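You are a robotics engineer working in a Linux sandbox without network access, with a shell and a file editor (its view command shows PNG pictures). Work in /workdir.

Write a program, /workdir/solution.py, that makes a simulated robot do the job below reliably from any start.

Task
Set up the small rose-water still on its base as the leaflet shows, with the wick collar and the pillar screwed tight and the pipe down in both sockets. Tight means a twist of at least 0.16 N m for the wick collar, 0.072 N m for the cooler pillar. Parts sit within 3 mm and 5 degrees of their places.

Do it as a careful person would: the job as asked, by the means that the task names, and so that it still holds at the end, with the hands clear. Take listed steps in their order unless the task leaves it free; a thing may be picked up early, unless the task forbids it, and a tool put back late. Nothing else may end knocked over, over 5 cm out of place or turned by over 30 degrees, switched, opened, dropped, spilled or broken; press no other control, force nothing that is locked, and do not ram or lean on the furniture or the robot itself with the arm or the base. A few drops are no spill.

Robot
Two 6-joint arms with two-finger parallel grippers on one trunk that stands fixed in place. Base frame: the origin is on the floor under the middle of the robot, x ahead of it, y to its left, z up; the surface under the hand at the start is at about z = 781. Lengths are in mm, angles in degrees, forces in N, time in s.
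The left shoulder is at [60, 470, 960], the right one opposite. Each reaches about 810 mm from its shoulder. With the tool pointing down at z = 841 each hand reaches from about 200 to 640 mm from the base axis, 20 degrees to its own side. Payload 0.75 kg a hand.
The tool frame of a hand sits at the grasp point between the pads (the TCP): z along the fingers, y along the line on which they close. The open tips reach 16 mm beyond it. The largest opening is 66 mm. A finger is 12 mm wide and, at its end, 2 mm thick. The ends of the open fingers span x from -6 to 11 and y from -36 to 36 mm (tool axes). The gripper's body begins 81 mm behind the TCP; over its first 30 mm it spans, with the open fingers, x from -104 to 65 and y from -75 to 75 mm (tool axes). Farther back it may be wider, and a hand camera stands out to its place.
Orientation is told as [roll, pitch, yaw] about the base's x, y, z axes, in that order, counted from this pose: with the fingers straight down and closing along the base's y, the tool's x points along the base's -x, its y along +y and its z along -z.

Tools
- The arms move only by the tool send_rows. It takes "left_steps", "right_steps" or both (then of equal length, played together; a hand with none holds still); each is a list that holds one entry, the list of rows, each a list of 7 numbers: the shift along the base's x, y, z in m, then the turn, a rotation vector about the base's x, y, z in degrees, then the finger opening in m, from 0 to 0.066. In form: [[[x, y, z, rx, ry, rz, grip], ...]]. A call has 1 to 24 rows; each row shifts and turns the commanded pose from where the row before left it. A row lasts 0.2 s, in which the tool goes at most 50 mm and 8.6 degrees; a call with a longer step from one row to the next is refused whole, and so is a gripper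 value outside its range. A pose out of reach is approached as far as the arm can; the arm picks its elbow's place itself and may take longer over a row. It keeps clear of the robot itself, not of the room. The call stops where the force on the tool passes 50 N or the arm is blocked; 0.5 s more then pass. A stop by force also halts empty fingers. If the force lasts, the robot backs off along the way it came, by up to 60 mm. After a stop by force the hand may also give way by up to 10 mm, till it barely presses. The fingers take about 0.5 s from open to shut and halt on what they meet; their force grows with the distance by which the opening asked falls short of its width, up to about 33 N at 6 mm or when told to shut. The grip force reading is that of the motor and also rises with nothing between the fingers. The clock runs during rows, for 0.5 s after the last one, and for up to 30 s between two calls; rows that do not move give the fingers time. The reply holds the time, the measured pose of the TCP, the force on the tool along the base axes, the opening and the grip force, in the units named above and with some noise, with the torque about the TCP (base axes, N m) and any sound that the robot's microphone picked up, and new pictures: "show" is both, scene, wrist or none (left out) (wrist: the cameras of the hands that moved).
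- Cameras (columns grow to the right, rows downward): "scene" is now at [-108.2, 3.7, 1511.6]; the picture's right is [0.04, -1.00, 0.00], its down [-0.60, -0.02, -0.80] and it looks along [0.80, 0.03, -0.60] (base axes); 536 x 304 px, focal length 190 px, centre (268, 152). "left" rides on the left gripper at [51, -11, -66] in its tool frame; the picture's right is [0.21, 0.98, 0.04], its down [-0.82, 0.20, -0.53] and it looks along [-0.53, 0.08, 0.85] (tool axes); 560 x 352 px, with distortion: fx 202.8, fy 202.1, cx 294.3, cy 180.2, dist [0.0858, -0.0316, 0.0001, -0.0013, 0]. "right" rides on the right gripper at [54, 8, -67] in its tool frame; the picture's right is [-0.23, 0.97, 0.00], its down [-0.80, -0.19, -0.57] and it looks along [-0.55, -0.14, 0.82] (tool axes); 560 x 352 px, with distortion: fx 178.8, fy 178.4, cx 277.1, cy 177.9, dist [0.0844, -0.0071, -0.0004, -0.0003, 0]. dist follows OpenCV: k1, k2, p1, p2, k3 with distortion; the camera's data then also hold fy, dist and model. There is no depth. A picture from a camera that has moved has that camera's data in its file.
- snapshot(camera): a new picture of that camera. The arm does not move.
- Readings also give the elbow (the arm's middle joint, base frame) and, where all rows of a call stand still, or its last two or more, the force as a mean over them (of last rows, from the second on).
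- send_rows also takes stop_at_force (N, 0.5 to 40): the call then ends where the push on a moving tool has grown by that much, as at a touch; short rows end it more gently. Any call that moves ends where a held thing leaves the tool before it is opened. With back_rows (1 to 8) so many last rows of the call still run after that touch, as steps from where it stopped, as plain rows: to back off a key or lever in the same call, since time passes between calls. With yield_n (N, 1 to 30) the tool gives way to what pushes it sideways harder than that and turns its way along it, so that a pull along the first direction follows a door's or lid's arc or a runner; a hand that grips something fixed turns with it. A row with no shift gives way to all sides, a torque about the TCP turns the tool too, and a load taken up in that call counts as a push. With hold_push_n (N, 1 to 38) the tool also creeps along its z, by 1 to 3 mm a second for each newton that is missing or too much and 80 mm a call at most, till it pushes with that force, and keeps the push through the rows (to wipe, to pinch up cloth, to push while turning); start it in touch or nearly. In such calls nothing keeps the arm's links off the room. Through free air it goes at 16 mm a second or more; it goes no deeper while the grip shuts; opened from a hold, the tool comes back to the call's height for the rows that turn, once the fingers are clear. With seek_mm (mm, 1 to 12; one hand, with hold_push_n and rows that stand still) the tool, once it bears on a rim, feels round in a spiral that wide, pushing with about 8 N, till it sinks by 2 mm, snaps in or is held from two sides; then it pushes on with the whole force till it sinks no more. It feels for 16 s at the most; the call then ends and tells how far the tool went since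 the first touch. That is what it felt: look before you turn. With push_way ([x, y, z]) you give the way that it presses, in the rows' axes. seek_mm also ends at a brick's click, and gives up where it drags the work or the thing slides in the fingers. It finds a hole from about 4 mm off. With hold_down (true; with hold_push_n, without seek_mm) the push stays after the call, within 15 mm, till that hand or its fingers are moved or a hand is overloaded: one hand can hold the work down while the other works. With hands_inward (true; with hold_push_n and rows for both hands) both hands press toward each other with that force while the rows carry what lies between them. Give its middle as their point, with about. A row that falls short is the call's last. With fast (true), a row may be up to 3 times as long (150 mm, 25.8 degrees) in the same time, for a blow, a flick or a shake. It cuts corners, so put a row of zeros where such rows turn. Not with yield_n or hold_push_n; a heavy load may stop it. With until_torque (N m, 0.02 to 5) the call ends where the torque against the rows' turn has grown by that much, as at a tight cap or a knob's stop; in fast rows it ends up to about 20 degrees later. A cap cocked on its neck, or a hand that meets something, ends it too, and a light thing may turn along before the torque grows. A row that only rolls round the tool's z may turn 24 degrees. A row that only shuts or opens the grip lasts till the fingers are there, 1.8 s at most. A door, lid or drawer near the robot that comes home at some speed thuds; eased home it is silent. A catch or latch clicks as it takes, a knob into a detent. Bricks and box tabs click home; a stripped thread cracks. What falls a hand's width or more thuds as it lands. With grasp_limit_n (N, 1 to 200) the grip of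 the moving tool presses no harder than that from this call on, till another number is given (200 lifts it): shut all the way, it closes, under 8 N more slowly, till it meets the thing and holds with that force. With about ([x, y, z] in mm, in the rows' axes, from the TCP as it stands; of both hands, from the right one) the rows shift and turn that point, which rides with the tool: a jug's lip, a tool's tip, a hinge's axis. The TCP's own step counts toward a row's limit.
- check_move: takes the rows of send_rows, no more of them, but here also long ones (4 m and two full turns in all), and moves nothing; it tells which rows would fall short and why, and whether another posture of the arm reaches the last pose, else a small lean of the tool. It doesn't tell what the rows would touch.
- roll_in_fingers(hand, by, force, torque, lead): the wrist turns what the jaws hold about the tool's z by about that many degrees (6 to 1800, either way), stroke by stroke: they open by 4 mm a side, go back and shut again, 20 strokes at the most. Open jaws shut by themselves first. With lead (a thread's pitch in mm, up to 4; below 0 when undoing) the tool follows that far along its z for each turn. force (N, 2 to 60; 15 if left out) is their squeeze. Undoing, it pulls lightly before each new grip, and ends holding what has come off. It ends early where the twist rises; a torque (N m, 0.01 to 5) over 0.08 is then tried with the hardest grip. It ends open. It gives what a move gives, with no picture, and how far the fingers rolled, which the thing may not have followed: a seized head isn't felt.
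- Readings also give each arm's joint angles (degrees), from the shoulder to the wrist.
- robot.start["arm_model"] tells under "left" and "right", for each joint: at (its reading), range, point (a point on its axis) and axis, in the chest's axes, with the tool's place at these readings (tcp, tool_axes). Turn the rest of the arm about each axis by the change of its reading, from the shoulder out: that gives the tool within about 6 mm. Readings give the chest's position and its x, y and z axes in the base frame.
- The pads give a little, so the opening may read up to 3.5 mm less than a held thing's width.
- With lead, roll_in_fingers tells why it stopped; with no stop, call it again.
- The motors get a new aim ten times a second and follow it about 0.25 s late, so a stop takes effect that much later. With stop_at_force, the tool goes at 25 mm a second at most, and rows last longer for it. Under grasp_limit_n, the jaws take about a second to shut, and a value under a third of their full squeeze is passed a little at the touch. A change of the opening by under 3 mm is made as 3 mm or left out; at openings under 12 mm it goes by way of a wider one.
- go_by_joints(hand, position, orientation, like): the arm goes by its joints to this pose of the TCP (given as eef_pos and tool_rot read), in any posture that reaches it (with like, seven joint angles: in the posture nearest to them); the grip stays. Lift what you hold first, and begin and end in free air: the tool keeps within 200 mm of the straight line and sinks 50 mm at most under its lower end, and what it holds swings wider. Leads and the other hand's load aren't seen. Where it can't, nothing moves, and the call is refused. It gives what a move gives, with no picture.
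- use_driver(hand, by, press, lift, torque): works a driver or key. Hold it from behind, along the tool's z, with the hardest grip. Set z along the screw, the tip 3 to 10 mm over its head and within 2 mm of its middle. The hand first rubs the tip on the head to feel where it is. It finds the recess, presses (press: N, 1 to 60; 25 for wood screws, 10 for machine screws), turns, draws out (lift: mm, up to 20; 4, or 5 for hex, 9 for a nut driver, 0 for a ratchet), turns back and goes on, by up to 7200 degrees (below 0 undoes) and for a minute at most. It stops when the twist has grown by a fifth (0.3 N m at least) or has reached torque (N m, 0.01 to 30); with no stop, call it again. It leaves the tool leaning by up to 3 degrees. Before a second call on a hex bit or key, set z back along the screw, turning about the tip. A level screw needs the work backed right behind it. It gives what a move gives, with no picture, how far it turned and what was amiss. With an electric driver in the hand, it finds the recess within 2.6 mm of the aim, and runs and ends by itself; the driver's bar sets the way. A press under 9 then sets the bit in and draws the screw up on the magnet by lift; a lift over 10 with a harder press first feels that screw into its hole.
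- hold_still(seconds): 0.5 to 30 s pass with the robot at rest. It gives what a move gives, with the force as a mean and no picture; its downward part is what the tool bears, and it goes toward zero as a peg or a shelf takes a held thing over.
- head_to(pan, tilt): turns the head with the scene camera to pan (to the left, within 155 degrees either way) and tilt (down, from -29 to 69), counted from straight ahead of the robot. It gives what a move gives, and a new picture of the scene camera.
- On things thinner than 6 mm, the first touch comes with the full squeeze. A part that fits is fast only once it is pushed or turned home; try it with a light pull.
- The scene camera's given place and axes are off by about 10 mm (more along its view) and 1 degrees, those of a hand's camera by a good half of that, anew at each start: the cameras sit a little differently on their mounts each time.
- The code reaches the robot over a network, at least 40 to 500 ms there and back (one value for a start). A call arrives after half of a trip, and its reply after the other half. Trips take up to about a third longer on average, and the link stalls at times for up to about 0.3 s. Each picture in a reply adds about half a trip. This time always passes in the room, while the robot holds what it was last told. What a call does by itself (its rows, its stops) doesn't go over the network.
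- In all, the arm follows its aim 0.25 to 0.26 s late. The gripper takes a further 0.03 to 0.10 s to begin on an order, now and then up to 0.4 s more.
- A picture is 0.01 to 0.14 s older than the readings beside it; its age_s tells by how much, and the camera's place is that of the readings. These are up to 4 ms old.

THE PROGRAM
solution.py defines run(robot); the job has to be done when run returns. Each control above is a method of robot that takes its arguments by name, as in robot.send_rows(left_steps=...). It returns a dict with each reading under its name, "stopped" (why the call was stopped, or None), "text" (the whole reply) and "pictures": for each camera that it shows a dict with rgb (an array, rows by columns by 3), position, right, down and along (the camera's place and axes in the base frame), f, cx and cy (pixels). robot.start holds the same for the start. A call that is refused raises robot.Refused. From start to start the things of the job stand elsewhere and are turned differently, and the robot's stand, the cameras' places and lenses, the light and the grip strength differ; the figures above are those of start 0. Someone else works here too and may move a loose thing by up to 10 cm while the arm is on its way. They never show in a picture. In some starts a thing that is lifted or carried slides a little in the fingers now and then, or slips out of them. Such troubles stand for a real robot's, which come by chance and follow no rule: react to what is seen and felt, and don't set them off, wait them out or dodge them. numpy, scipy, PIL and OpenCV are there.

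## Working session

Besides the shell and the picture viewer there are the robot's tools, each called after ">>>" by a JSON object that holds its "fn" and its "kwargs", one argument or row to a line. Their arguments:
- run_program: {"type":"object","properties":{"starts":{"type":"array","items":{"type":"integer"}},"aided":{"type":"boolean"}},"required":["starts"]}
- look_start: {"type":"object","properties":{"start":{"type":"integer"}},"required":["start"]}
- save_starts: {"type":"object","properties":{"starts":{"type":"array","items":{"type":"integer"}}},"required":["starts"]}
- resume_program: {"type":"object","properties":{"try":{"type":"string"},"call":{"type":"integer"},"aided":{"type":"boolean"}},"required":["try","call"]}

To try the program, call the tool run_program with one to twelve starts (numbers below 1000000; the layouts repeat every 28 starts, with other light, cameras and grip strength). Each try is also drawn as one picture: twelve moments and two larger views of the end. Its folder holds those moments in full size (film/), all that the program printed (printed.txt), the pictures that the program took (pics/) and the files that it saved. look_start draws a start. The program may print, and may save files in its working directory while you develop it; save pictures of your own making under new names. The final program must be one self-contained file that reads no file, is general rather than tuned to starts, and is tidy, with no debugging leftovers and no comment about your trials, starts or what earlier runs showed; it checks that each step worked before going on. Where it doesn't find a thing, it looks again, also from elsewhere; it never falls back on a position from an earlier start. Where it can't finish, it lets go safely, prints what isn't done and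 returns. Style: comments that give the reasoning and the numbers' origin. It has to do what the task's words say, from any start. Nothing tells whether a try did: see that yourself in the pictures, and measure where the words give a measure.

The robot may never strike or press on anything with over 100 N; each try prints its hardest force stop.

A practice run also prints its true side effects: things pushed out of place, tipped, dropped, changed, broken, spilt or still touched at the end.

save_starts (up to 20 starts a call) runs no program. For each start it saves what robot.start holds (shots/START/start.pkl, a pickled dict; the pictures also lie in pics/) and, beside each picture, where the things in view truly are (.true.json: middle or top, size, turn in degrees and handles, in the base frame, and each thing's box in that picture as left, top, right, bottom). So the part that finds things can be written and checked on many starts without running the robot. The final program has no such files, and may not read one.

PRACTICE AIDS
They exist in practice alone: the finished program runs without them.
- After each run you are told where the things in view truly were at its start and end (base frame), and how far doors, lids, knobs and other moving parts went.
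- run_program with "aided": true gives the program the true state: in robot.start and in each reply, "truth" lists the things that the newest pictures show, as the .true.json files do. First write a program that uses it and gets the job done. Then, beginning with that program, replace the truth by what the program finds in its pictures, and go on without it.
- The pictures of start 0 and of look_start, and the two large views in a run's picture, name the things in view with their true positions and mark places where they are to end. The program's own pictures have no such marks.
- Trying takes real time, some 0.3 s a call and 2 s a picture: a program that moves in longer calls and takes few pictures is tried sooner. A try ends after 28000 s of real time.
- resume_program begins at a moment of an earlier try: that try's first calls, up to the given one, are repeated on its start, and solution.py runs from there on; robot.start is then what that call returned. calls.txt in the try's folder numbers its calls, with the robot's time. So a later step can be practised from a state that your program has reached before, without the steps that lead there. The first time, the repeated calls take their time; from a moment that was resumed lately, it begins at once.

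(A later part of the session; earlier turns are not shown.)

```bash
cd /workdir; cat src/f_scene.py; cat src/d_shapes.py
```

```text
# ======================================================================================
# Finding the things on the table
# ======================================================================================

class Seat:
    """Where a part belongs in the frame of the part that bears it, how far it goes down into or over that,
    and which of its own points lead the way. A screwed part goes the last `thread` mm by turning."""

    def __init__(self, parent, place, depth, tips=((0, 0, 0),), thread=0.0, pitch=0.0, torque=0.0):
        self.parent, self.place, self.depth, self.tips = parent, np.array(place, float), depth, np.array(tips, float)
        self.lead, self.thread, self.pitch, self.torque = self.tips.mean(0), thread, pitch, torque


SEATS = {       # in the leaflet's order
    "burner": Seat("base", (*BURNER_WELL, 13), 8.7),
    "collar": Seat("burner", (0, 0, 26.3), 8.7, thread=6.7, pitch=2.0, torque=0.16),
    "ring": Seat("base", (*BURNER_WELL, 20.6), 8.2),
    "pot": Seat("ring", (0, 0, 60.3), 7.6),
    "basket": Seat("pot", (0, 0, 38.5), 46.1),
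    "head": Seat("pot", (0, 0, 75), 9.6),
    "pillar": Seat("base", (*STUD, 20.3), 12.6, thread=4.1, pitch=1.0, torque=0.072),
    "bottle": Seat("base", (*BOTTLE_WELL, 13), 8.7),
    "funnel": Seat("bottle", (0, 0, 58.9), 15.6),
    "drum": Seat("pillar", (0, -EYE[1], 102.5), 31.9, [EYE]),
    "pipe": Seat("base", (9.5, 0, 194.5), 17, [(-PIPE_HALF_SPAN, 0, PIPE_STEP), (PIPE_HALF_SPAN, 0, 0)]),
}
SNUG = ("pillar", "drum", "pipe")       # these have about a millimetre of play
COVERS = {"burner": "ring", "collar": "ring", "ring": "pot", "basket": "head", "pillar": "drum"}
HOLE_DEPTHS = {"drum": 12.0, "pillar": 18.0, "pipe": 18.0, "funnel": 16.0}    # these stand in holes of their board
GRID_STEP = 6.0       # the edge evidence forgives about 3 mm at the distance of the survey pictures
TABLE_GRID = np.mgrid[230:830:GRID_STEP, -780:780:GRID_STEP].reshape(2, -1).T     # all that the hands can reach
SURE = 0.33           # share of the outline: true fits have 0.4 to 0.9, false ones seldom over 0.25


def spots_near(centre, reach, height):
    return np.insert(TABLE_GRID[norm(TABLE_GRID - centre[:2]) < reach], 2, height, axis=1)


def lying_turns(shape):
    """The turns in which a shape can lie: those in which its centre of mass is lower than in the turns nearby."""
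    tilt, roll = np.meshgrid(np.arange(0, 181, 3), [0] if shape.round else np.arange(0, 360, 10))
    rots = about(1, tilt.ravel()) @ about(2, roll.ravel())
    ups = rots[:, 2]
    areas = norm(np.cross(*np.swapaxes(np.diff(shape.triangles, axis=1), 0, 1)))
    corners = np.unique(shape.triangles.reshape(-1, 3), axis=0) - areas @ shape.triangles.mean(1) / areas.sum()
    heights = -(ups @ corners.T).min(1).round(3)
    nearby = cKDTree(ups).query_ball_point(ups, 0.12 if shape.round else 0.3, return_sorted=True)
    return [rots[k] for k, near in enumerate(nearby) if near[heights[near].argmin()] == k and ups[k, 2] < 0.99]


class Slab:
    """A board, or the plate of the base: the frame in the middle of its top, and half its length and width."""

    def __init__(self, frame, half):
        self.frame, self.half = frame, half

    def beyond(self, points):
        local = (points - self.frame[:3, 3]) @ self.frame[:3, :3]
        return np.concatenate([np.abs(local[..., :2]) - self.half, local[..., 2:]], -1)

    def distance(self, points):
        beyond = self.beyond(points)
        return norm(np.maximum(beyond, 0)) + np.minimum(beyond.max(-1), 0)


def find_board(views, spots, top):
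    """The rectangle round these spots, at this height, whose sides show best."""
    yaws, margins = np.arange(0, 360, 1.5), np.arange(12, 130, 2)
    outward, along = np.moveaxis(about(2, yaws)[..., :2], -1, 0)
    offsets = (outward @ spots.T).max(1)[:, None] + margins
    stretch = np.linspace((along @ spots.T).min(1), (along @ spots.T).max(1), 10).T
    points = offsets[..., None, None] * outward[:, None, None] + (stretch[..., None] * along[:, None])[:, None]
    pairs = np.stack([points, points + along[:, None, None]], -2) + top * UP
    shows = sum(edge_support(view, transform(inverse(view.frame), pairs).astype(np.float32))[0].sum(-1)
                for view in views)
    sides = shows.max(1).reshape(4, -1).sum(0).argmax() + len(yaws) // 4 * np.arange(4)
    # Of several clear edges the nearest is the board's own.
    clear = np.minimum(shows[sides], 0.6 * shows[sides].max(1, keepdims=True))
    high, low = offsets[sides, clear.argmax(1)].reshape(2, 2) + 2
    return Slab(pose(rot=about(2, yaws[sides[0]])) @ pose([*(high - low) / 2, top]), (high + low) / 2)


class Scene:
    def __init__(self):
        self.things, self.lost, self.boards, self.clutter = {}, set(), [], np.zeros((0, 3))
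        self.table, self.front, self.scale = None, None, 1.0

    def others(self, thing):
        """All other things whose places are known."""
        return [other for other in self.things.values()
                if other is not thing and not any(other.goes_with(lost) for lost in self.lost - {thing})]

    def slabs(self):
        base = self.things["base"]
        return self.boards + [Slab(moved(base.frame, self.scale * BASE_TOP * UP), self.scale * BASE_HALF)]

    def ground(self, spots, margin=0.0):
        """The points of the table or the slabs at these spots, with the slabs made larger by a margin."""
        points = np.c_[spots, np.full(len(spots), self.table)]
        for slab in self.slabs():
            points[slab.beyond(points)[:, :2].max(1) < margin, 2] = slab.frame[2, 3]
        return points

    def seat(self, name):
        """The frame that a part is to have. Round parts on the base take their bearing from it."""
        seat, base = SEATS[name], self.things["base"]
        parent = self.things[seat.parent]
        place, rot = parent.frame[:3, 3], (base if parent.goes_with(base) else parent).frame[:3, :3]
        if name == "pipe" and self.seated("drum"):
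            first, second = self.things["head"].at(72 * UP), self.things["drum"].at(78 * UP)      # in the sockets
            return pose([*(first + second)[:2] / 2, base.at(seat.place)[2]], about(2, heading(second - first)))
        return pose(place, rot) @ pose(self.scale * seat.place)

    def bearers(self, thing):
        return [self.things[name] for name in (("head", "drum") if thing.name == "pipe" else (SEATS[thing.name].parent,))]

    def seated(self, name):
        return self.things[name].carrier is self.things[SEATS[name].parent]

    def misfit(self, name):
        """How far a part is beside its seat, above it, and turned from it."""
        thing, lead = self.things[name], self.scale * SEATS[name].lead
        frame = pose(-lead) @ inverse(self.seat(name)) @ thing.frame @ pose(lead)
        angle = angle_between(frame[:3, 2], UP) if thing.shape.round else norm(turn_vector(frame[:3, :3]))
        return norm(frame[:2, 3]), frame[2, 3], angle

    def covered(self, thing):
        """A part inside or under others shows too little to be judged, and it cannot have left."""
        return thing.name in COVERS and self.seated(COVERS[thing.name])

    def gone(self, thing, views):
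        """Whether these pictures show the thing's place well, and nothing like it there."""
        before = thing.local
        share, length = fit(thing, views, [1.5, 1.5, 1.5, 0, 0, 0, 0], self.others(thing))
        thing.local = before
        if length > 150 and share < 0.35: dbg("   gone?", thing.name, round(share, 2), round(length))  # dbg
        return length > 150 and share < 0.55 * SURE

    def overlaps(self, thing):
        """Whether the thing shares its room with another part, as it does when taken for one that looks alike."""
        skins = [other.at(other.shape.skin) for other in self.others(thing)
                 if other.name != "base" and not other.goes_with(thing) and norm(other.middle - thing.middle) < 150]
        return bool(skins) and np.mean(cKDTree(np.vstack(skins)).query(thing.at(thing.shape.skin[::7]))[0] < 4) > 0.12

    def search(self, thing, views, spots, turns=(np.eye(3),)):
        """Put a thing where it matches best, resting on one of these spots in one of these turns with any yaw.
        Tells whether that match is a sure one."""
        middle, frames = thing.scale * thing.shape.middle, []
        for rot in turns:
            edge = (thing.scale * thing.shape.edge - middle) @ rot.T
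            places = spots - edge[:, 2].min() * UP
            any_yaw = thing.shape.round and abs(rot[2, 2]) > 0.99
            for yaw in [0] if any_yaw else np.arange(0, 360, np.degrees(1.5 * GRID_STEP / norm(edge[:, :2]).max())):
                frames.append(likeliest(thing, pose(places, about(2, yaw) @ rot) @ pose(-middle), views,
                                        3 + 40 // len(views), len(spots) // (15 if any_yaw else 100)))
        return self.settle(thing, views, np.vstack(frames))

    def settle(self, thing, views, frames):
        """Refine the likeliest of these frames, and leave the thing in the first one that proves a sure match."""
        middle = thing.scale * thing.shape.middle
        frames = likeliest(thing, likeliest(thing, frames, views, 20, 600), views, 64, 600)
        found = []
        while len(frames) and len(found) < 6:
            thing.frame = frames[0]
            lean = 0 if thing.frame[2, 2] > 0.99 else 8
            shake(thing, views, [4, 4, 3, lean, lean, 300 / thing.shape.radius], tries=200)
            if not thing.shape.round:
                thing.frame = likeliest(thing, thing.frame @ pose(rot=about(2, np.arange(0, 360, 3))), views, 64, 1)[0]
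            shake(thing, views, [2, 2, 2, lean, lean, 150 / thing.shape.radius], tries=200)
            found.append(thing.frame)
            frames = frames[(norm((frames - frames[0])[:, :3] @ [*middle, 1]) > 20)
                            | (angle_between(frames[:, :3, 2], frames[0, :3, 2]) > 35)]
        for frame in likeliest(thing, np.array(found), views, 64, 6):
            thing.frame, lean = frame, 0 if frame[2, 2] > 0.99 else 4
            share = fit(thing, views, [2, 2, 2, lean, lean, 3, 0], self.others(thing))[0]
            dbg("   found?", thing.name, thing.middle.round(), angle_between(thing.frame[:3, 2], UP).round(), likeness(thing, thing.frame[None], views).round(2), round(share, 2), self.overlaps(thing))
            if share > SURE and share * likeness(thing, thing.frame[None], views) > 0.08 and not self.overlaps(thing):
                return True
        return False

    def find(self, thing, views):
        """Look all over the table for a thing, however it may stand or lie, and else for where it is caught on its seat."""
        self.lost.add(thing)
        trials = [(spots_near(thing.middle, 260, self.table), [np.eye(3)])]
        if thing.name != "base":
            spots = np.unique(np.vstack([self.ground(TABLE_GRID, margin) for margin in (-15, 15)]), axis=0)
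            trials = [(spots, [np.eye(3), *lying_turns(thing.shape)])]
            if thing.name in HOLE_DEPTHS:
                trials.append((spots[spots[:, 2] > self.table] - HOLE_DEPTHS[thing.name] * UP, [np.eye(3)]))
        found = [thing.frame for spots, turns in trials if self.search(thing, views, spots, turns)]
        if not found and thing.name in SEATS:
            steps = RANDOM.uniform([-15, -15, -3, -30, -30, -30], [15, 15, SEATS[thing.name].depth + 5, 30, 30, 30], (15000, 6))
            middle = pose(thing.scale * thing.shape.middle)
            frames = self.seat(thing.name) @ middle @ pose(steps[:, :3], turn(steps[:, 3:])) @ inverse(middle)
            found = [thing.frame] if self.settle(thing, views, likeliest(thing, frames, views, 6, 2000)) else []
        if found:
            thing.frame = likeliest(thing, np.array(found), views, 64, 1)[0]
            self.lost.remove(thing)

    def explore(self, views, landmarks):
        """Find the table's height, the size of the kit, the boards and the parts on them."""
        self.things = {name: Thing(name, np.eye(4)) for name in ("base", *SEATS)}
        self.lost, self.boards = set(self.things.values()), []
        # Most landmarks lie on the table or on the boards. The table is near 781, give or take 1 cm for the
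        # robot's stand and as much for the calibration.
        levels = np.arange(758.0, 805)
        heights = landmarks[norm(landmarks[:, :2] - [450, 0]) < 550, 2] - levels[:, None]
        self.table = levels[sum(np.exp(-((heights - top) / 3) ** 2) for top in (0, BASE_TOP, BOARD_TOP)).sum(1).argmax()]
        base = self.things["base"]
        for base.scale in (1.0, 0.97, 1.03):
            if self.search(base, views, spots_near([530, 0], 260, self.table)):
                break
        else:
            raise Failure("the base is nowhere to be seen")
        for _ in range(2):
            fit(base, views, [2, 2, 3, 0, 0, 2, 3])
        self.table, self.scale = base.frame[2, 3], base.scale
        self.lost.remove(base)
        for thing in self.lost:
            thing.scale = self.scale
        for group in (("pot", "ring", "head", "burner", "basket"), ("pillar", "bottle", "drum", "pipe", "collar")):
            places = []
            for thing in map(self.things.get, group):
                height = self.table + BOARD_TOP - HOLE_DEPTHS.get(thing.name, 0)
                area = (np.mean(places, 0), 260) if places else (base.middle, 700)
                if self.search(thing, views, spots_near(*area, height)):
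                    self.lost.remove(thing)
                    places.append(thing.frame[:3, 3])
            if len(places) < 3:
                raise Failure(f"the board of the {group[0]} is nowhere to be seen")
            self.boards.append(find_board(views, np.array(places), self.table + self.scale * BOARD_TOP))
        pipe = self.things["pipe"]
        pipe.frame = likeliest(Thing("pipe ends", pipe.frame, self.scale), pipe.frame @ pose(rot=about(2, [0, 180])),
                               views, 64, 1)[0]
        for thing in [thing for thing in self.things.values() if thing in self.lost]:
            self.find(thing, views)
        self.front = min(thing.middle[0] for thing in self.others(None))
        skins = cKDTree(np.vstack([thing.at(thing.shape.skin) for thing in self.others(None)]))
        landmarks = landmarks[(landmarks[:, 2] > self.table + 35) & (skins.query(landmarks)[0] > 30)]
        # A lone landmark in the air is a false match.
        self.clutter = landmarks[(norm(landmarks - landmarks[:, None]) < 45).sum(1) >= 3]

    def review(self, views, arms):
        """Check all things that no hand has against new pictures, and search for those that are gone."""
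        things = [thing for thing in self.things.values() if thing.carrier not in arms]
        for thing in (thing for thing in things if thing.root not in self.lost):
            before, lean, yaw = thing.frame, 0 if thing.name == "base" else 2, 0 if thing.shape.round else 3
            spread = np.array([2, 2, 2, lean, lean, yaw])
            share, length = match(thing, views, spread, 5 * spread, self.others(thing), axes=before[:3, :3])
            dbg("   review", thing.name, round(share, 2), round(length), difference(thing.frame, before).round(1))
            judged = length > 150 and not self.covered(thing)
            if judged and share < SURE:
                self.lost.add(thing)
            # The close look at a part in its seat counts for more than these far ones, unless it has clearly moved.
            if judged and share > SURE and (not thing.carrier or norm(difference(thing.frame, before)) > 8):
                thing.ride_on(None)
            else:
                thing.frame = before
        for thing in (thing for thing in things if thing in self.lost):
            thing.ride_on(None)
            self.find(thing, views)
        if self.things["base"] in self.lost:
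            raise Failure("the base is nowhere to be seen")
# ======================================================================================
# The shapes of the parts
# ======================================================================================

def lathe(profile, frame=np.eye(4), sides=32):
    """Rings of points round the z axis of a frame. The profile lists (radius, height) from the foot up the
    outside and down the inside; a name in it gives the material from the point before it on."""
    rings, materials, material = [], [], None
    for entry in profile:
        if isinstance(entry, str):
            material = entry
        else:
            rings.append(about(2, (np.arange(sides) + 0.5) * 360 / sides) @ [entry[0], 0, entry[1]])
            materials.append(material)
    return transform(frame, np.array(rings)), materials[1:]


def block(material, low, high):
    size = np.subtract(high, low)
    frame = pose(np.add(low, high) / 2, np.diag(size * [0.5 ** 0.5, 0.5 ** 0.5, 0.5]))
    return lathe([material, (0, -1), (1, -1), (1, 1), (0, 1)], frame, 4)


def bent_tube(material, radius, half_span, height, bend, ends):
    """An arch in the x-z plane, with its two legs ending at these heights."""
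    frames = [pose([side * (half_span - bend), 0, height - bend], about(1, angle + 45 * side + 45)) @ pose([-bend, 0, 0])
              for side in (-1, 1) for angle in range(0, 91, 18)]
    frames = [pose([-half_span, 0, ends[0]])] + frames + [pose([half_span, 0, ends[1]], about(1, 180))]
    return np.vstack([lathe([(radius, 0)], frame, 16)[0] for frame in frames]), [material] * (len(frames) - 1)


def hidden(eye, points, triangles):
    """Which points lie behind any of these triangles."""
    a, b, c = (triangles - eye).transpose(1, 0, 2)
    planes = np.stack([np.cross(b, c), np.cross(c, a), np.cross(a, b)])
    volume = (a * planes[0]).sum(1)
    planes = (planes[:, volume < -1e-3] / volume[volume < -1e-3, None]).astype(np.float32)
    # A point is drawn a little toward the eye, so that its own faces do not hide it.
    shares = planes @ (points - eye - 2.5 * unit(points - eye)).T.astype(np.float32)
    return ((shares.min(0) >= 0) & (shares.sum(0) > 1)).any(0)


class Shape:
    """Triangles, points on the faces, and points on the edges between faces, with the normals on both sides."""

    def __init__(self, *pieces):
        triangles, edges, skin = [], [], []
        for rings, materials in pieces:
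            paint = 1 + np.unique(materials, return_inverse=True)[1][:, None, None]
            ahead = np.roll(rings, -1, 1)
            corners = rings[:-1], ahead[:-1], ahead[1:], rings[1:]
            normal = unit(np.cross(corners[2] - corners[0], corners[3] - corners[1]))
            face = np.concatenate([normal, np.broadcast_to(paint, normal[..., :1].shape)], -1)
            padded = np.concatenate([face[:1] * [1, 1, 1, -1], face, face[-1:] * [1, 1, 1, -1]])
            edges += [np.concatenate([rings, ahead, padded[:-1], padded[1:]], -1).reshape(-1, 14),
                      np.concatenate([rings[:-1], rings[1:], np.roll(face, 1, 1), face], -1).reshape(-1, 14)]
            triangles += [np.stack([corners[0], corners[k], corners[k + 1]], -2).reshape(-1, 3, 3) for k in (1, 2)]
            for a, b, c, d in zip(*(corner.reshape(-1, 3) for corner in corners)):
                grid = np.meshgrid(spaced(norm(b + c - a - d) / 2, 3), spaced(norm(d - a), 3))
                u, v = (share.reshape(-1, 1) for share in grid)
                skin.append((a + u * (b - a)) * (1 - v) + (d + u * (c - d)) * v)
        self.triangles, self.skin, edges = np.vstack(triangles), np.vstack(skin), np.vstack(edges)
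        edges = edges[norm(edges[:, 3:6] - edges[:, :3]) > 0.05]
        shares = [spaced(length, 2.5) for length in norm(edges[:, 3:6] - edges[:, :3])]
        counts = np.array([len(share) for share in shares])
        edges = np.repeat(edges, counts, 0)
        self.edge = edges[:, :3] + np.concatenate(shares)[:, None] * (edges[:, 3:6] - edges[:, :3])
        self.edge_step = (edges[:, 3:6] - edges[:, :3]) / np.repeat(counts, counts)[:, None]
        self.sides = edges[:, 6:9], edges[:, 10:13]
        # A crease or a change of material shows from any side; a gentle bend only where it is the skyline.
        self.sharp = (angle_between(*self.sides) > 38) | (edges[:, 9] != edges[:, 13])
        self.middle = (self.edge.min(0) + self.edge.max(0)) / 2
        self.radius = norm(self.edge - self.middle).max()
        self.round = len(pieces) == 1

    def outline(self, eye):
        """The edge points that show from an eye, unless something hides them, and the step from each to the next."""
        first, second = (((eye - self.edge) * normal).sum(1) > 0 for normal in self.sides)
        shows = (first != second) | (first & self.sharp)
        return self.edge[shows], self.edge_step[shows]

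    @lru_cache(maxsize=None)
    def sketch(self, x, y, z, octave):
        """64 points spread evenly over the outline as seen from this direction and 2 ** octave mm away, each
        followed by its neighbour along the edge. Every leading part of them is spread evenly too."""
        way = unit(np.array([x, y, z], float))
        eye = self.middle + 2.0 ** octave * way
        points, steps = self.outline(eye)
        length = np.cumsum(norm(np.cross(steps, way)))
        golden = (np.arange(200) * 0.618034 + way.sum()) % 1
        some = np.searchsorted(length, golden * length[-1])
        some = some[np.argsort(hidden(eye, points[some], self.triangles), kind="stable")[:64]]
        return np.stack([points[some], points[some] + unit(steps[some])], 1).astype(np.float32)


def spaced(length, step):
    count = int(length / step) + 1
    return (np.arange(count) + 0.5) / count


# Sizes are measured from close pictures of the kit. A kit as a whole may be some percent larger or smaller.
BOARD_TOP, BASE_TOP, BASE_HALF = 22.0, 20.0, np.array([159, 81.5])
BURNER_WELL, BOTTLE_WELL, STUD = (-72.3, 0.0), (91.3, 0.0), (91.3, 56.2)
EYE = np.array([0.0, 56.2, 27.3])      # the lower mouth of the drum's eye
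PIPE_HALF_SPAN, PIPE_HEIGHT, PIPE_STEP = 81.8, 74.0, 26.0
SHAPES = {
    "base": Shape(
        block("walnut", (*-BASE_HALF, 4), (*BASE_HALF, BASE_TOP)),
        block("label", (-2, -70, BASE_TOP), (80, -52.4, BASE_TOP + 0.4)),
        lathe(["brass", (54.1, 0), (54.1, 8.2), (52, 8.2), (50.1, 5), (50.1, 0)], pose([*BURNER_WELL, BASE_TOP])),
        lathe(["white", (29.1, 0.7), (26.3, 0.7)], pose([*BURNER_WELL, BASE_TOP])),
        lathe(["white", (24.3, 0.7), (21.3, 0.7)], pose([*BOTTLE_WELL, BASE_TOP])),
        lathe(["brass", (2.7, 0), (2.7, 12.6), (0, 12.6)], pose([*STUD, BASE_TOP]), 12)),
    "burner": Shape(lathe(["brass", (0, 0), (25, 0), (25, 22.2), (22.8, 24.8), (9.9, 25.7), (9.9, 35), (7.5, 35),
                           (7.5, 27), (0, 27)])),
    "collar": Shape(lathe(["steel", (0, 11), (10, 11), (10, 0), (14.3, 0), (14.3, 13), (3.9, 15.2), (3.9, 20.7),
                           (2.8, 20.7), "white", (2.8, 25.5), (0, 25.5)])),
    "ring": Shape(lathe(["iron", (45, 0), (48.7, 0), (48.7, 68.3), (45, 68.3), (45, 0)])),
    "pot": Shape(lathe(["copper", (0, 0), (42.6, 0), (42.6, 7.6), (49.9, 7.6), (53.7, 21.7), (55.5, 33.2), "brass",
                        (55.5, 34.6), "copper", (50, 47), (43.5, 57), (31, 64.6), (28.2, 67.2), (28.2, 84.6),
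                        (25.4, 84.6), "steel", (24.6, 67), "dark", (21.2, 67), (0, 20)])),
    "basket": Shape(lathe(["steel", (0, 0), (18.1, 0), (20.7, 3.4), (20.7, 29), (23.7, 29), (23.7, 31.9), (20.2, 31.9),
                           "petal", (19, 28.5), (2.3, 26.4), "steel", (2.3, 46), (5.6, 46), (5.6, 58.8), (0, 58.8)])),
    "head": Shape(lathe(["copper", (0, 0), (22.7, 0), (22.7, 9.6), (29.8, 9.6), (29.8, 11.6), (25, 11.6), (34.3, 23.1),
                         (37.6, 31), (37.5, 35), (35, 40), (22.7, 52.3), (10.7, 63.6), "brass", (10.7, 80.8),
                         (7.7, 80.8), (5.5, 77.4), "dark", (5.5, 62), (0, 62)])),
    "pillar": Shape(lathe(["brass", (0, 0), (8.3, 0), (8.3, 8.1), "walnut", (8.3, 123.5), "brass", (8.3, 131),
                           "walnut", (4.6, 131), (4.6, 158.5), (2.7, 161.7), (0, 161.7)], sides=20)),
    "bottle": Shape(lathe(["glass", (0, 0), (20, 0), (20, 16.8), "white", (20, 36.7), "glass", (20, 44.7), (16.2, 52.6),
                           (9.8, 59.5), (9.8, 66), (11.2, 74.5), (7.8, 74.5), (7.8, 59.5)])),
    "funnel": Shape(lathe(["brass", (3.4, 0), (4.2, 0), (5.9, 5.9), (5.9, 15.6), (9.7, 15.6), (20.7, 30.4), (20.7, 39.7),
                           (20.2, 39.7), (20.2, 30.6), (5.3, 17), "dark", (3.4, 0)])),
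    "drum": Shape(
        lathe(["brass", (0, 0), (3.5, 0), (3.5, 13.3), "copper", (28, 13.3), (28, 18.3), "brass", (28, 20.1), "copper",
               (28, 61.7), "brass", (28, 63.5), "copper", (28, 69), (10.7, 71.5), "brass", (10.7, 86.8), (7.6, 86.8),
               (5.5, 83.7), "dark", (5.5, 68), (0, 68)]),
        lathe(["brass", (4.9, 0), (9.4, 0), (9.4, 27), (4.9, 27), "dark", (4.9, 0)], pose(EYE), 20),
        block("brass", (-2, 28, 32), (2, 47, 50))),
    "pipe": Shape(
        bent_tube("copper", 4.7, PIPE_HALF_SPAN, PIPE_HEIGHT, 22, (PIPE_STEP, 0)),
        lathe(["leather", (4.7, -24.3), (8.7, -24.3), (8.7, 24.3), (4.7, 24.3)], pose([0, 0, PIPE_HEIGHT], about(1, 90)), 20)),
    # On the board the pipe's ends differ only in this: the short leg stands in a post, the long one is bare.
    "pipe ends": Shape(lathe(["pine", (9.3, 17.5), (9.3, 44), (5.5, 44)], pose([-PIPE_HALF_SPAN, 0, 0])),
                       lathe(["copper", (4.7, 17.5), (4.7, 44)], pose([PIPE_HALF_SPAN, 0, 0]))),
}
```

```bash
cd /workdir; cat dev/desc.sh; dev/desc.sh drum 041s16; dev/desc.sh pipe 041s16 041s21
```

```text
#!/bin/bash
# desc.sh part runs...
p=$1; shift
for r in "$@"; do echo "== $r"; awk -v p="$p" '/^== /{f=($3==p && $2!="tighten")} f{print}' /workdir/runs/${r/s/_start}/dbg.txt | tr -d '[],' | awk '/^   down/{printf "%s/%s|%.0f ", $2,$3,$6; d=1; next} /pivot/{next} {if(d)print ""; d=0} /TRUE/{printf "T%s(%s %s %s y%s t%s) ", $2,$4,$5,$6,$8,$10} /FAIL|SOUND|spot/{print}' | cut -c1-${W:-200}; echo; done
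== 041s16
   spot 226 276 32.0 turn  0.1 -0.5 -0.9 shift -1.7 -1.1 -0.4 off -1.5 -0.9 38.5 -0.3 -0.1 -0.7
T930(-2.4 -2. 37.2 y0 t1) T935(-0.4 -1. 33.2 y0 t1) 1./33.8|4 1.2/33.6|3 1.2/32.|2 1.3/27.6|4 0.6/28.5|4 0.8/28.4|3 1.1/27.6|3 1.4/26.8|7 1.7/21.1|5 1.3/17.5|4 0.8/12.4|-2 0.1/8.5|1 0.2/5.8|3 0.2/4.7|
T974(0.6 -1. 0.2 y0 t2) 

== 041s16
   spot 168 240 97.0 turn  1.8 -1.3  0.8 shift  3.4 -2.2 -1.  off -3.5 -0.7 26.1  0.7  2.6 -0.1
T1003(-1.6 -1. 25.8 y-180 t2) T1011(0.4 -2. 18.8 y-179 t7) 1.7/16.3|14 
   spot 202 166 54.0 turn 1.1 1.2 1.  shift -1.5 -2.4  0.7 off -2.5  0.8 22.5 -1.8  5.   0.9
T1022(-1.6 -2. 22.8 y179 t4) T1029(0.4 -4. 20.8 y-180 t5) 1./18.7|7 2./22.2|7 
   spot 161 219 82.0 turn  0.3 -0.2 -0.1 shift  0.5 -1.  -0.2 off  1.2 -2.4 34.5  0.1 -0.3 -0.5
T1043(2.4 -3. 34.8 y-180 t2) T1049(1.4 -1. 20.8 y-178 t6) 0.5/19.8|13 0.1/19.2|13 1.5/20.6|6 1.8/20.7|4 1.5/20.7|8 
   spot 155 239 78.0 turn  0.1 -0.5  1.6 shift -1.3  0.1  0.5 off  1.5  0.1 26.  -0.3  1.3  2.4
T1070(1.4 -1. 25.8 y-179 t2) T1078(-0.6 -2. 20.8 y-179 t5) 0.5/20.1|15 0.5/20.|12 
   spot 180 246 75.0 turn 0.6 0.2 1.5 shift 1.  0.7 0.6 off -0.3 -2.3 28.2 -1.6  1.5  1.4
T1091(0.4 -2. 27.8 y-177 t2) T1099(-0.6 -2. 18.8 y-179 t7) 1.2/18.7|16 1.9/19.1|17 
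FAIL pipe the pipe does not go into its seat 1103
   spot 120 186 62.0 turn -0.3  0.  -1.3 shift  2.1 -2.   0.4 off -0.1 -1.  33.1  0.3  0.1 -1.3
T1158(0.4 -1. 31.8 y-180 t1) T1164(-5.6 -4. 18.8 y-172 t12) 1.5/10.5|7 3.4/0.7|1 4.7/0.2|6 
SOUND 1172 thud thud
FAIL pipe something was heard to fall 1172

== 041s21
   spot 167 214 67.0 turn  0.3 -0.2  0.2 shift -0.1 -1.2  0.9 off -1.2  0.  24.8 -0.3  0.7  0.7
T1166(0.4 -31. 39.3 y-6 t62) T1170(1.4 -31.1 34.3 y-7 t62) 1.8/20.2|4 1.6/16.7|-7 1.8/11.4|3 0.3/10.5|-3 0.3/7.4|4 0.6/4.6|6 1.1/4.|6 0.8/3.|5 1.1/2.|5 1.4/-0.4|-4 
SOUND 1192 thud
FAIL pipe something was heard to fall 1192
   spot 148 227 75.0 turn -0.3  0.3  2.1 shift -0.8  2.9  0.6 off -1.3 -0.5 32.2  0.1 -0.3  0.9
T1288(-5.5 -4.7 32.3 y2 t1) T1291(-3.6 -5. 19.3 y1 t1) 1./14.9|4 1.2/14.7|8 1.2/14.5|5 1.2/14.6|3 1.5/14.8|0 0.8/14.9|1 0.7/14.8|0 
   spot 150 209 95.0 turn  1.8 -1.9  3.4 shift  1.1 -0.4  0.9 off -2.8 -0.5 35.7  2.6  1.6  3.6
T1317(-2.4 -4.2 35.3 y5 t2) T1325(0.8 -2.7 18.3 y1 t2) 0.4/17.9|-0 0.3/16.7|3 0.6/14.7|0 0.8/15.1|2 2.3/12.1|-0 1.8/7.9|0 2.4/4.2|0 1./1.2|-1 0.4/-0.|2 
T1350(-0.1 -2.6 -0.7 y0 t2) 
```

```bash
cd /workdir; for s in 14 17 20 5 6 11 12 15 21; do echo "== $s"; grep FINAL runs/041_start$s/dbg.txt | tr -s ' ' | cut -c6-70 | tr '\n' ';'; echo; done
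```

```text
== 14
 burner [0.7 0.2 0.1] yaw 107 tilt 0 base 499,83,-80; collar dist-seat -0.1 yaw 178 tilt 0/0; ring [ 0.8 1.1 -0.6] yaw 141 tilt 0 base 499,83,-80; pot [0.8 1.1 0.4] yaw 53 tilt 0 base 499,83,-80; basket [0.8 1.1 0.4] yaw 137 tilt 0 base 499,83,-80; head [-0.1 1.3 0.9] yaw 115 tilt 0 base 499,83,-80; pillar [ 0.7 0.3 -0. ] yaw 22 tilt 0 base 499,83,-80; bottle [ 0.3 1.5 -1.2] yaw 161 tilt 0 base 499,83,-80; funnel [ 0.2 0.5 -0.8] yaw 94 tilt 0 base 499,83,-80; drum [-0.7 0.5 0.4] yaw -2 tilt 2 base 499,83,-80; pipe [-0.3 -0.6 -0.7] yaw -1 tilt 1 base 499,83,-80;
== 17
 burner [-0.6 -0.8 -0.4] yaw 61 tilt 0 base 471,-31,-86; collar dist-seat 0.0 yaw 10 tilt 0/0; ring [-0.6 -0.8 -0.1] yaw -22 tilt 0 base 471,-31,-86; pot [-1.6 -1.8 0.1] yaw 93 tilt 0 base 471,-31,-86; basket [-1.6 -1.8 1. ] yaw -104 tilt 0 base 471,-31,-86; head [-0.7 -2.8 0.6] yaw -150 tilt 0 base 471,-31,-86; pillar [ 0.2 0.4 -0.4] yaw -97 tilt 0 base 471,-31,-86; bottle [ 1.2 0.4 -0.6] yaw 137 tilt 0 base 471,-31,-86; funnel [ 0.3 1.5 -0.8] yaw 64 tilt 0 base 471,-31,-86; drum [-0.4 0.4 0.3] yaw 0 tilt 2 base 471,-31,-86; pipe [-0.8 -2.6 -0.6] yaw 1 tilt 2 base 471,-31,-86;
== 20
 burner [-0.3 0.6 -1. ] yaw -52 tilt 0 base 536,55,-79; collar dist-seat 0.9 yaw 172 tilt 0/0; ring [-0.4 -0.4 -0.8] yaw -34 tilt 0 base 536,55,-79; pot [-1.2 0.8 0.1] yaw 98 tilt 0 base 536,55,-79; basket [-1.2 0.8 -0. ] yaw -138 tilt 0 base 536,55,-79; head [-1.4 -0.2 0.4] yaw 128 tilt 0 base 536,55,-79; pillar [ 0.5 -0.3 -1.3] yaw -79 tilt 0 base 536,55,-79; bottle [ 0. -0.1 -1.3] yaw -28 tilt 0 base 536,55,-79; funnel [ 0. -0.1 -1.1] yaw -27 tilt 0 base 536,55,-79; drum [-0.4 -0.1 -0.1] yaw -1 tilt 2 base 536,55,-79; pipe [-0.5 -1.7 -0.4] yaw -1 tilt 2 base 536,55,-79;
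== 5
 burner [-0.7 0.6 -0.6] yaw 93 tilt 0 base 542,37,-101; collar dist-seat -0.3 yaw 4 tilt 0/0; ring [-0.7 0.6 -1.7] yaw 175 tilt 0 base 542,37,-101; pot [-1.9 1.4 -0.5] yaw 8 tilt 0 base 542,37,-101; basket [-1.9 1.4 -0. ] yaw -115 tilt 0 base 542,37,-101; head [-2.7 0.2 -0.2] yaw 160 tilt 0 base 542,37,-101; pillar [ 0.4 -1. -0.7] yaw -42 tilt 0 base 542,37,-101; bottle [ 0.5 -0.9 -2.1] yaw -39 tilt 0 base 542,37,-101; funnel [ 1.4 -0.7 -1. ] yaw -98 tilt 0 base 542,37,-101; drum [-1.2 -1.3 -1. ] yaw -2 tilt 2 base 542,37,-101; pipe [-2.4 -1.6 -1. ] yaw -1 tilt 2 base 542,37,-101;
== 6
 burner [ 0.5 0.5 -0.7] yaw 0 tilt 0 base 565,-30,-103; collar dist-seat 0.3 yaw -123 tilt 0/0; ring [ 0.7 -0.5 -1. ] yaw -170 tilt 0 base 565,-30,-103; pot [-0.3 -0.7 0.4] yaw 0 tilt 0 base 565,-30,-103; basket [-0.5 0.3 -0.2] yaw -157 tilt 0 base 565,-30,-103; head [-0.3 -0.7 0.3] yaw -46 tilt 0 base 565,-30,-103; pillar [ 0.7 -0.7 -0.5] yaw -83 tilt 0 base 565,-30,-103; bottle [-0.5 0.6 -1.6] yaw -99 tilt 0 base 565,-30,-103; funnel [-0.5 0.6 -0.4] yaw -99 tilt 0 base 565,-30,-103; drum [-1.4 -0.2 -0.9] yaw -2 tilt 2 base 565,-30,-103; pipe [-0.6 -1.1 -0.6] yaw -1 tilt 2 base 565,-30,-103;
== 11
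 burner [ 0.7 1.1 -1. ] yaw -85 tilt 0 base 462,2,-64; collar dist-seat 0.7 yaw -37 tilt 0/0; ring [ 0.7 1.1 -1. ] yaw 70 tilt 0 base 462,2,-64; pot [0.3 2.4 0.4] yaw 142 tilt 0 base 462,2,-64; basket [1.2 2. 0.1] yaw 52 tilt 0 base 462,2,-64; head [-0.2 3.8 0.2] yaw 113 tilt 0 base 462,2,-64; pillar [ 0.5 0.4 -0.8] yaw -11 tilt 0 base 462,2,-64; bottle [ 0.2 0.4 -1.5] yaw 148 tilt 0 base 462,2,-64; funnel [ 0.6 1.3 -0.5] yaw 4 tilt 0 base 462,2,-64; drum [ 0. -0.2 -0. ] yaw 0 tilt 2 base 462,2,-64; pipe [-0.4 0.1 -0.8] yaw -2 tilt 3 base 462,2,-64;
== 12
 burner [-0.2 -0.3 -0.6] yaw 12 tilt 0 base 584,-46,-81; collar dist-seat -0.3 yaw 99 tilt 0/0; ring [-0.2 -0.3 -0.7] yaw -152 tilt 0 base 584,-46,-81; pot [-1.2 -0.1 -0.5] yaw -54 tilt 0 base 584,-46,-81; basket [-2.1 0. -0. ] yaw 88 tilt 0 base 584,-46,-81; head [-1.2 -0.1 -0.2] yaw 58 tilt 0 base 584,-46,-81; pillar [-0.4 -1.2 -0.7] yaw 143 tilt 0 base 584,-46,-81; bottle [-1.2 0.4 -1.1] yaw -8 tilt 0 base 584,-46,-81; funnel [-1.2 0.4 -1. ] yaw -77 tilt 0 base 584,-46,-81; drum [-1.4 -0.8 -1. ] yaw -2 tilt 2 base 584,-46,-81; pipe [-2.1 -2.2 -1. ] yaw -1 tilt 3 base 584,-46,-81;
== 15
 burner [-0.7 0.9 -0.6] yaw 100 tilt 0 base 533,-16,-84; collar dist-seat -0.2 yaw 138 tilt 0/0; ring [ 0.2 0.8 -1.6] yaw 99 tilt 0 base 533,-16,-84; pot [ 0.2 0.8 -0.2] yaw 23 tilt 0 base 533,-16,-84; basket [0.2 0.8 0.4] yaw -78 tilt 0 base 533,-16,-84; head [ 0.2 0.8 -0.6] yaw 140 tilt 0 base 533,-16,-84; pillar [ 0.4 -0.5 -1.5] yaw -147 tilt 0 base 533,-16,-84; bottle [ 1.5 1. -2. ] yaw -80 tilt 0 base 533,-16,-84; funnel [ 0.5 1.1 -0.8] yaw 56 tilt 0 base 533,-16,-84; drum [ 0.4 -0.2 -0.6] yaw -1 tilt 2 base 533,-16,-84; pipe [ 0.1 -1. -1.3] yaw -1 tilt 2 base 533,-16,-84;
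== 21
 burner [ 0.1 -0.3 -0.7] yaw -146 tilt 0 base 480,-88,-81; collar dist-seat -0.4 yaw 46 tilt 0/0; ring [ 0.9 -1.4 -0.8] yaw -28 tilt 0 base 480,-88,-81; pot [ 0.7 -2.4 0.1] yaw 106 tilt 0 base 480,-88,-81; basket [ 0.7 -2.4 0.6] yaw -176 tilt 0 base 480,-88,-81; head [ 0.6 -3.4 0.3] yaw 21 tilt 0 base 480,-88,-81; pillar [-0.4 0.6 -1. ] yaw 161 tilt 0 base 480,-88,-81; bottle [ 0.6 1.1 -1.2] yaw 75 tilt 0 base 480,-88,-81; funnel [ 0.8 2.1 -1.2] yaw -106 tilt 0 base 480,-88,-81; drum [-0.4 1. -0.5] yaw 0 tilt 2 base 480,-88,-81; pipe [-0.1 -2.6 -0.7] yaw 0 tilt 2 base 480,-88,-81;
```

```bash
cd /workdir; for p in ring pot head; do W=330 dev/desc.sh $p 041s11 041s21 041s17 041s5 | grep -v '^$'; done; grep -h "verify \(ring\|pot\|head\)\|bearer \(ring\|pot\|head\)" runs/041_start11/dbg.txt runs/041_start21/dbg.txt
```

```text
== 041s11
T304(0.3 -1. 7. y72 t1) 0.2/6.|2 0.6/6.|2 0.2/3.5|2 0.5/2.5|2 0.3/0.9|2 0.7/-0.3|2 
T317(-0.6 -0.6 -1. y71 t0) 
== 041s21
T332(1. -0.4 10.2 y-30 t1) 0.7/8.3|2 0.5/5.3|2 0.1/4.8|2 0.8/5.|3 0.5/2.9|3 0.2/1.5|2 0.3/1.3|3 
T346(0.1 -0.3 -0.8 y-29 t0) 
== 041s17
T353(0.3 -0.6 6.9 y-26 t1) 0.5/7.4|2 0.9/7.1|3 1.8/7.|2 0.3/4.6|3 0.3/4.1|4 0.2/2.|2 0.2/2.|4 
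T367(0.4 0.4 -0.1 y-25 t0) 
== 041s5
T337(-0.2 0.3 6.3 y175 t1) 0.7/6.4|2 1.4/5.4|2 0.7/2.9|2 0.6/2.4|2 0.6/1.3|3 
T349(1. -0.6 -1.7 y175 t0) 
== 041s11
T341(-1. -1.5 4.4 y143 t1) 0.4/4.7|-2 0.6/2.4|4 1./2.4|-1 
T351(-0.6 -0.6 0.4 y143 t0) 
== 041s21
T371(-1.8 1. 0.1 y106 t0) 0.6/1.1|3 
T379(0.1 -0.3 0.1 y105 t0) 
== 041s17
T389(-0.7 -0.5 8.1 y92 t1) 0.7/6.6|-1 0.9/5.4|-0 1.3/2.2|-3 1.8/2.1|1 
T400(-2.6 0.6 0.1 y92 t0) 
== 041s5
T373(0.7 1.4 11.5 y8 t1) 0.4/9.1|2 0.7/5.8|2 0.1/5.6|3 0.2/4.|2 0.5/2.|2 1.2/0.4|4 
T386(0.7 1.4 -0.5 y8 t0) 
== 041s11
T412(-1.1 0.7 8.2 y115 t2) 1.2/1.2|4 0.9/1.8|3 
T420(-1.9 -1.1 0.2 y115 t0) 
== 041s21
T446(0.9 -1.4 8.3 y22 t0) 0.4/6.6|2 0.8/3.7|2 0.4/0.3|2 
T456(1.9 -1.6 0.3 y22 t0) 
== 041s17
T460(-1.7 -1.4 10.6 y-151 t3) 0.3/6.7|3 0.5/6.5|-4 2.4/0.|9 
T470(-0.8 -1.5 0.6 y-151 t0) 
== 041s5
T451(1.5 2.6 9.8 y160 t1) 0.4/8.7|2 0.2/6.8|2 0.6/6.6|-2 0.8/6.|1 0.8/2.8|2 1./1.2|3 0.8/-0.1|6 
T465(0.7 1.4 -0.2 y161 t0) 
   verify ring 0.78 1456 [0.6 0.7 0.5]
   bearer ring [-0. -0. -0. -0.  0. -0.]
   bearer ring [-0.4 -0.1  0.   0.   0.  -0. ]
   verify pot 0.81 1927 [0.9 1.3 0.5]
   bearer pot [-0.1  0.   0.1 -0.   0.  -0. ]
   bearer pot [-0. -0. -0.  0.  0.  0.]
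   bearer pot [ 0.  0.  0. -0. -0.  0.]
   bearer pot [ 0.  0. -0.  0. -0.  0.]
   verify head 0.6 999 [ 1.  -0.4  0.4]
   bearer head [ 0.3  0.2 -0.  -0.  -0.  -0. ]
   bearer head [ 0.1  0.   0.   0.  -0.  -0. ]
   verify ring 0.8 1663 [0.3 0.7 0.5]
   bearer ring [ 0. -0. -0. -0. -0. -0.]
   bearer ring [ 0.  0.  0.  0. -0. -0.]
   verify pot 0.8 2018 [1.1 0.5 0.2]
   bearer pot [-0. -0.  0.  0.  0.  0.]
   bearer pot [-0. -0. -0.  0.  0.  0.]
   bearer pot [-0. -0.  0. -0. -0. -0.]
   bearer pot [-0.  0. -0. -0. -0. -0.]
   verify head 0.6 1104 [0.4 0.8 1. ]
   bearer head [-0.1 -0.1 -0.  -0.   0.   0. ]
   bearer head [ 0.  -0.2  0.  -0.   0.   0. ]
   bearer head [-0.1  0.   0.  -0.   0.  -0. ]
   bearer head [ 0.  0.  0.  0. -0. -0.]
   bearer head [ 0. -0.  0.  0. -0.  0.]
   bearer head [ 0.  0. -0.  0. -0.  0.]
   bearer head [ 0.  0. -0.  0. -0.  0.]
```

```bash
cd /workdir; grep -n "pipe" runs/041_start16/dbg.txt | head -30; cat dev/tr.py
```

```text
11:   found? pipe [393. 332. 827.] 0.0 [0.32] 0.63 False
334:   review pipe 0.46 219 [-0.3  0.4  0.3  0.7  0.5  0.7]
790:== seat pipe call 974 t 1532.9
791:pipe 7.7 [('left', 18, 61)]
792:   check pipe 0.6 379 [-0.3  1.1  0.   0.1  0.1 -3.1]
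793:   check pipe 0.52 400 [-0.9  0.8  0.3  0.1  0.  -0.4]
796:   inhand pipe 0.5 287 [ 1.6  0.  -1.1  0.   2.8  0.1]
798:   inhand pipe 0.37 288 [ 0.2 -0.1  0.5 -0.2  0.3 -0.3]
802:   inhand pipe 0.59 283 [-5.6 -1.4  2.3  1.7  0.6 -0.4]
806:   inhand pipe 0.62 279 [-0.   0.3 -0.  -0.   0.2 -0. ]
812:   near pipe [  0.43 269.86] [-0.  -0.1  0.1  0.  -0.   0. ]
816:     TRUE 1003 pipe [-1.6 -1.  25.8] yaw -180 tilt 2 base 549,21,-90
825:     TRUE 1011 pipe [ 0.4 -2.  18.8] yaw -179 tilt 7 base 549,21,-90
828:   inhand pipe 0.59 273 [ 3.5  0.8 -1.9  0.4  0.6  2.9]
834:   near pipe [  0.42 296.51] [ 0.3 -0.1  0.5 -0.  -0.  -0. ]
838:     TRUE 1022 pipe [-1.6 -2.  22.8] yaw 179 tilt 4 base 549,21,-90
846:     TRUE 1029 pipe [ 0.4 -4.  20.8] yaw -180 tilt 5 base 549,21,-90
851:   inhand pipe 0.58 264 [-0.4  0.2 -0.2 -0.1 -0.5 -0.1]
857:   near pipe [  0.32 282.39] [-0.   0.3  0.1  0.  -0.   0. ]
861:     TRUE 1043 pipe [ 2.4 -3.  34.8] yaw -180 tilt 2 base 549,21,-90
868:     TRUE 1049 pipe [ 1.4 -1.  20.8] yaw -178 tilt 6 base 549,21,-90
879:   inhand pipe 0.51 258 [ 0.2 -1.4 -6.2  2.4 -0.  -0.5]
883:   inhand pipe 0.5 248 [-0.3 -0.   0.3 -0.2  1.4 -0.4]
889:   near pipe [  0.31 180.44] [ 0.5  0.2 -0.3  0.  -0.   0. ]
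893:     TRUE 1070 pipe [ 1.4 -1.  25.8] yaw -179 tilt 2 base 549,21,-90
902:     TRUE 1078 pipe [-0.6 -2.  20.8] yaw -179 tilt 5 base 549,21,-90
907:   inhand pipe 0.33 246 [-0.3 -0.1 -1.3  0.6 -0.1  0.3]
913:   near pipe [  0.22 281.39] [-0.2  0.4 -0.4  0.   0.  -0. ]
917:     TRUE 1091 pipe [ 0.4 -2.  27.8] yaw -177 tilt 2 base 549,21,-90
926:     TRUE 1099 pipe [-0.6 -2.  18.8] yaw -179 tilt 7 base 549,21,-90
TN={'base':'still base','burner':'spirit burner','collar':'wick collar','ring':'stove ring','pot':'still pot','basket':'petal basket','head':'onion head','pillar':'cooler pillar','bottle':'receiver bottle','funnel':'drip funnel','drum':'cooler drum','pipe':'swan neck pipe'}
TN2={**TN,'lamp':'spirit burner'}
def tthing(n,T):
    t=T[TN[n]]; s=T['still base']['size'][0]/318; Rz=about(2,t['yaw'])
    if t['tilt']>20: Rz=Rz@about(0,t['tilt'])
    return Thing(n,pose(np.array(t['centre'])-s*Rz@SHAPES[n].middle,Rz),s)
def true_off(n,T):
    p=SEATS[n].parent if n=='collar' else 'base'
    if TN[n] not in T or TN[p] not in T: return n+' ?'
    t,b=T[TN[n]],T[TN[p]]; s=T['still base']['size'][0]/318
    if n=='collar':
        return f"{n} dist-seat {norm(np.subtract(t['centre'],b['centre']))-s*(26.3+12.75-17.5):.1f} yaw {wrap(t['yaw']-b['yaw']):.0f} tilt {t['tilt']:.0f}/{b['tilt']:.0f}"
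    at=np.zeros(3); k=n
    while k!='base': at+=SEATS[k].place; k=SEATS[k].parent
    B=tthing('base',T); B.frame=moved(B.frame,2*UP); d=(np.array(t['centre'])-B.at(at+SHAPES[n].middle))@B.frame[:3,:3]
    return f"{n} {d.round(1)} yaw {wrap(t['yaw']-b['yaw']):.0f} tilt {t['tilt']:.0f} base {b['centre'][0]:.0f},{b['centre'][1]:.0f},{b['yaw']:.0f}"
def pack(job):
    rig,sc=job.rig,job.scene; nm=lambda c: c and (c.name if isinstance(c,Thing) else c.hand)
    S=dict(t=rig.reply['time_s'],p={h:rig.reply[h+'_eef_pos'] for h in HANDS},start=os.getcwd().split('start')[-1],truth=rig.robot.truth,reply={k:v for k,v in rig.reply.items() if k!='pictures'},
      scene={k:v for k,v in sc.__dict__.items() if k not in('things','lost','boards')},things={n:(t.frame,t.scale,nm(t.carrier)) for n,t in sc.things.items()},lost=[t.name for t in sc.lost],boards=[(b.frame,b.half) for b in sc.boards],
      job={k:v for k,v in job.__dict__.items() if k not in('rig','scene','arms','doubted')},rng=RANDOM.bit_generator.state)
    for h,a in rig.arms.items(): S[h]={k:(nm(v) if k=='load' else v) for k,v in a.__dict__.items() if k not in('rig','view')}
    return S
def unpack(job,S):
    rig,sc=job.rig,job.scene; sc.__dict__.update(S['scene']); job.__dict__.update(S['job']); sc.things={n:Thing(n,*v[:2]) for n,v in S['things'].items()}
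    sc.lost={sc.things[n] for n in S['lost']}; sc.boards=[Slab(*b) for b in S['boards']]; RANDOM.bit_generator.state=S['rng']
    for h,a in rig.arms.items(): a.__dict__.update(S[h]); a.load=sc.things.get(a.load)
    for n,t in sc.things.items(): t.ride_on({**sc.things,**rig.arms}.get(S['things'][n][2]))
```

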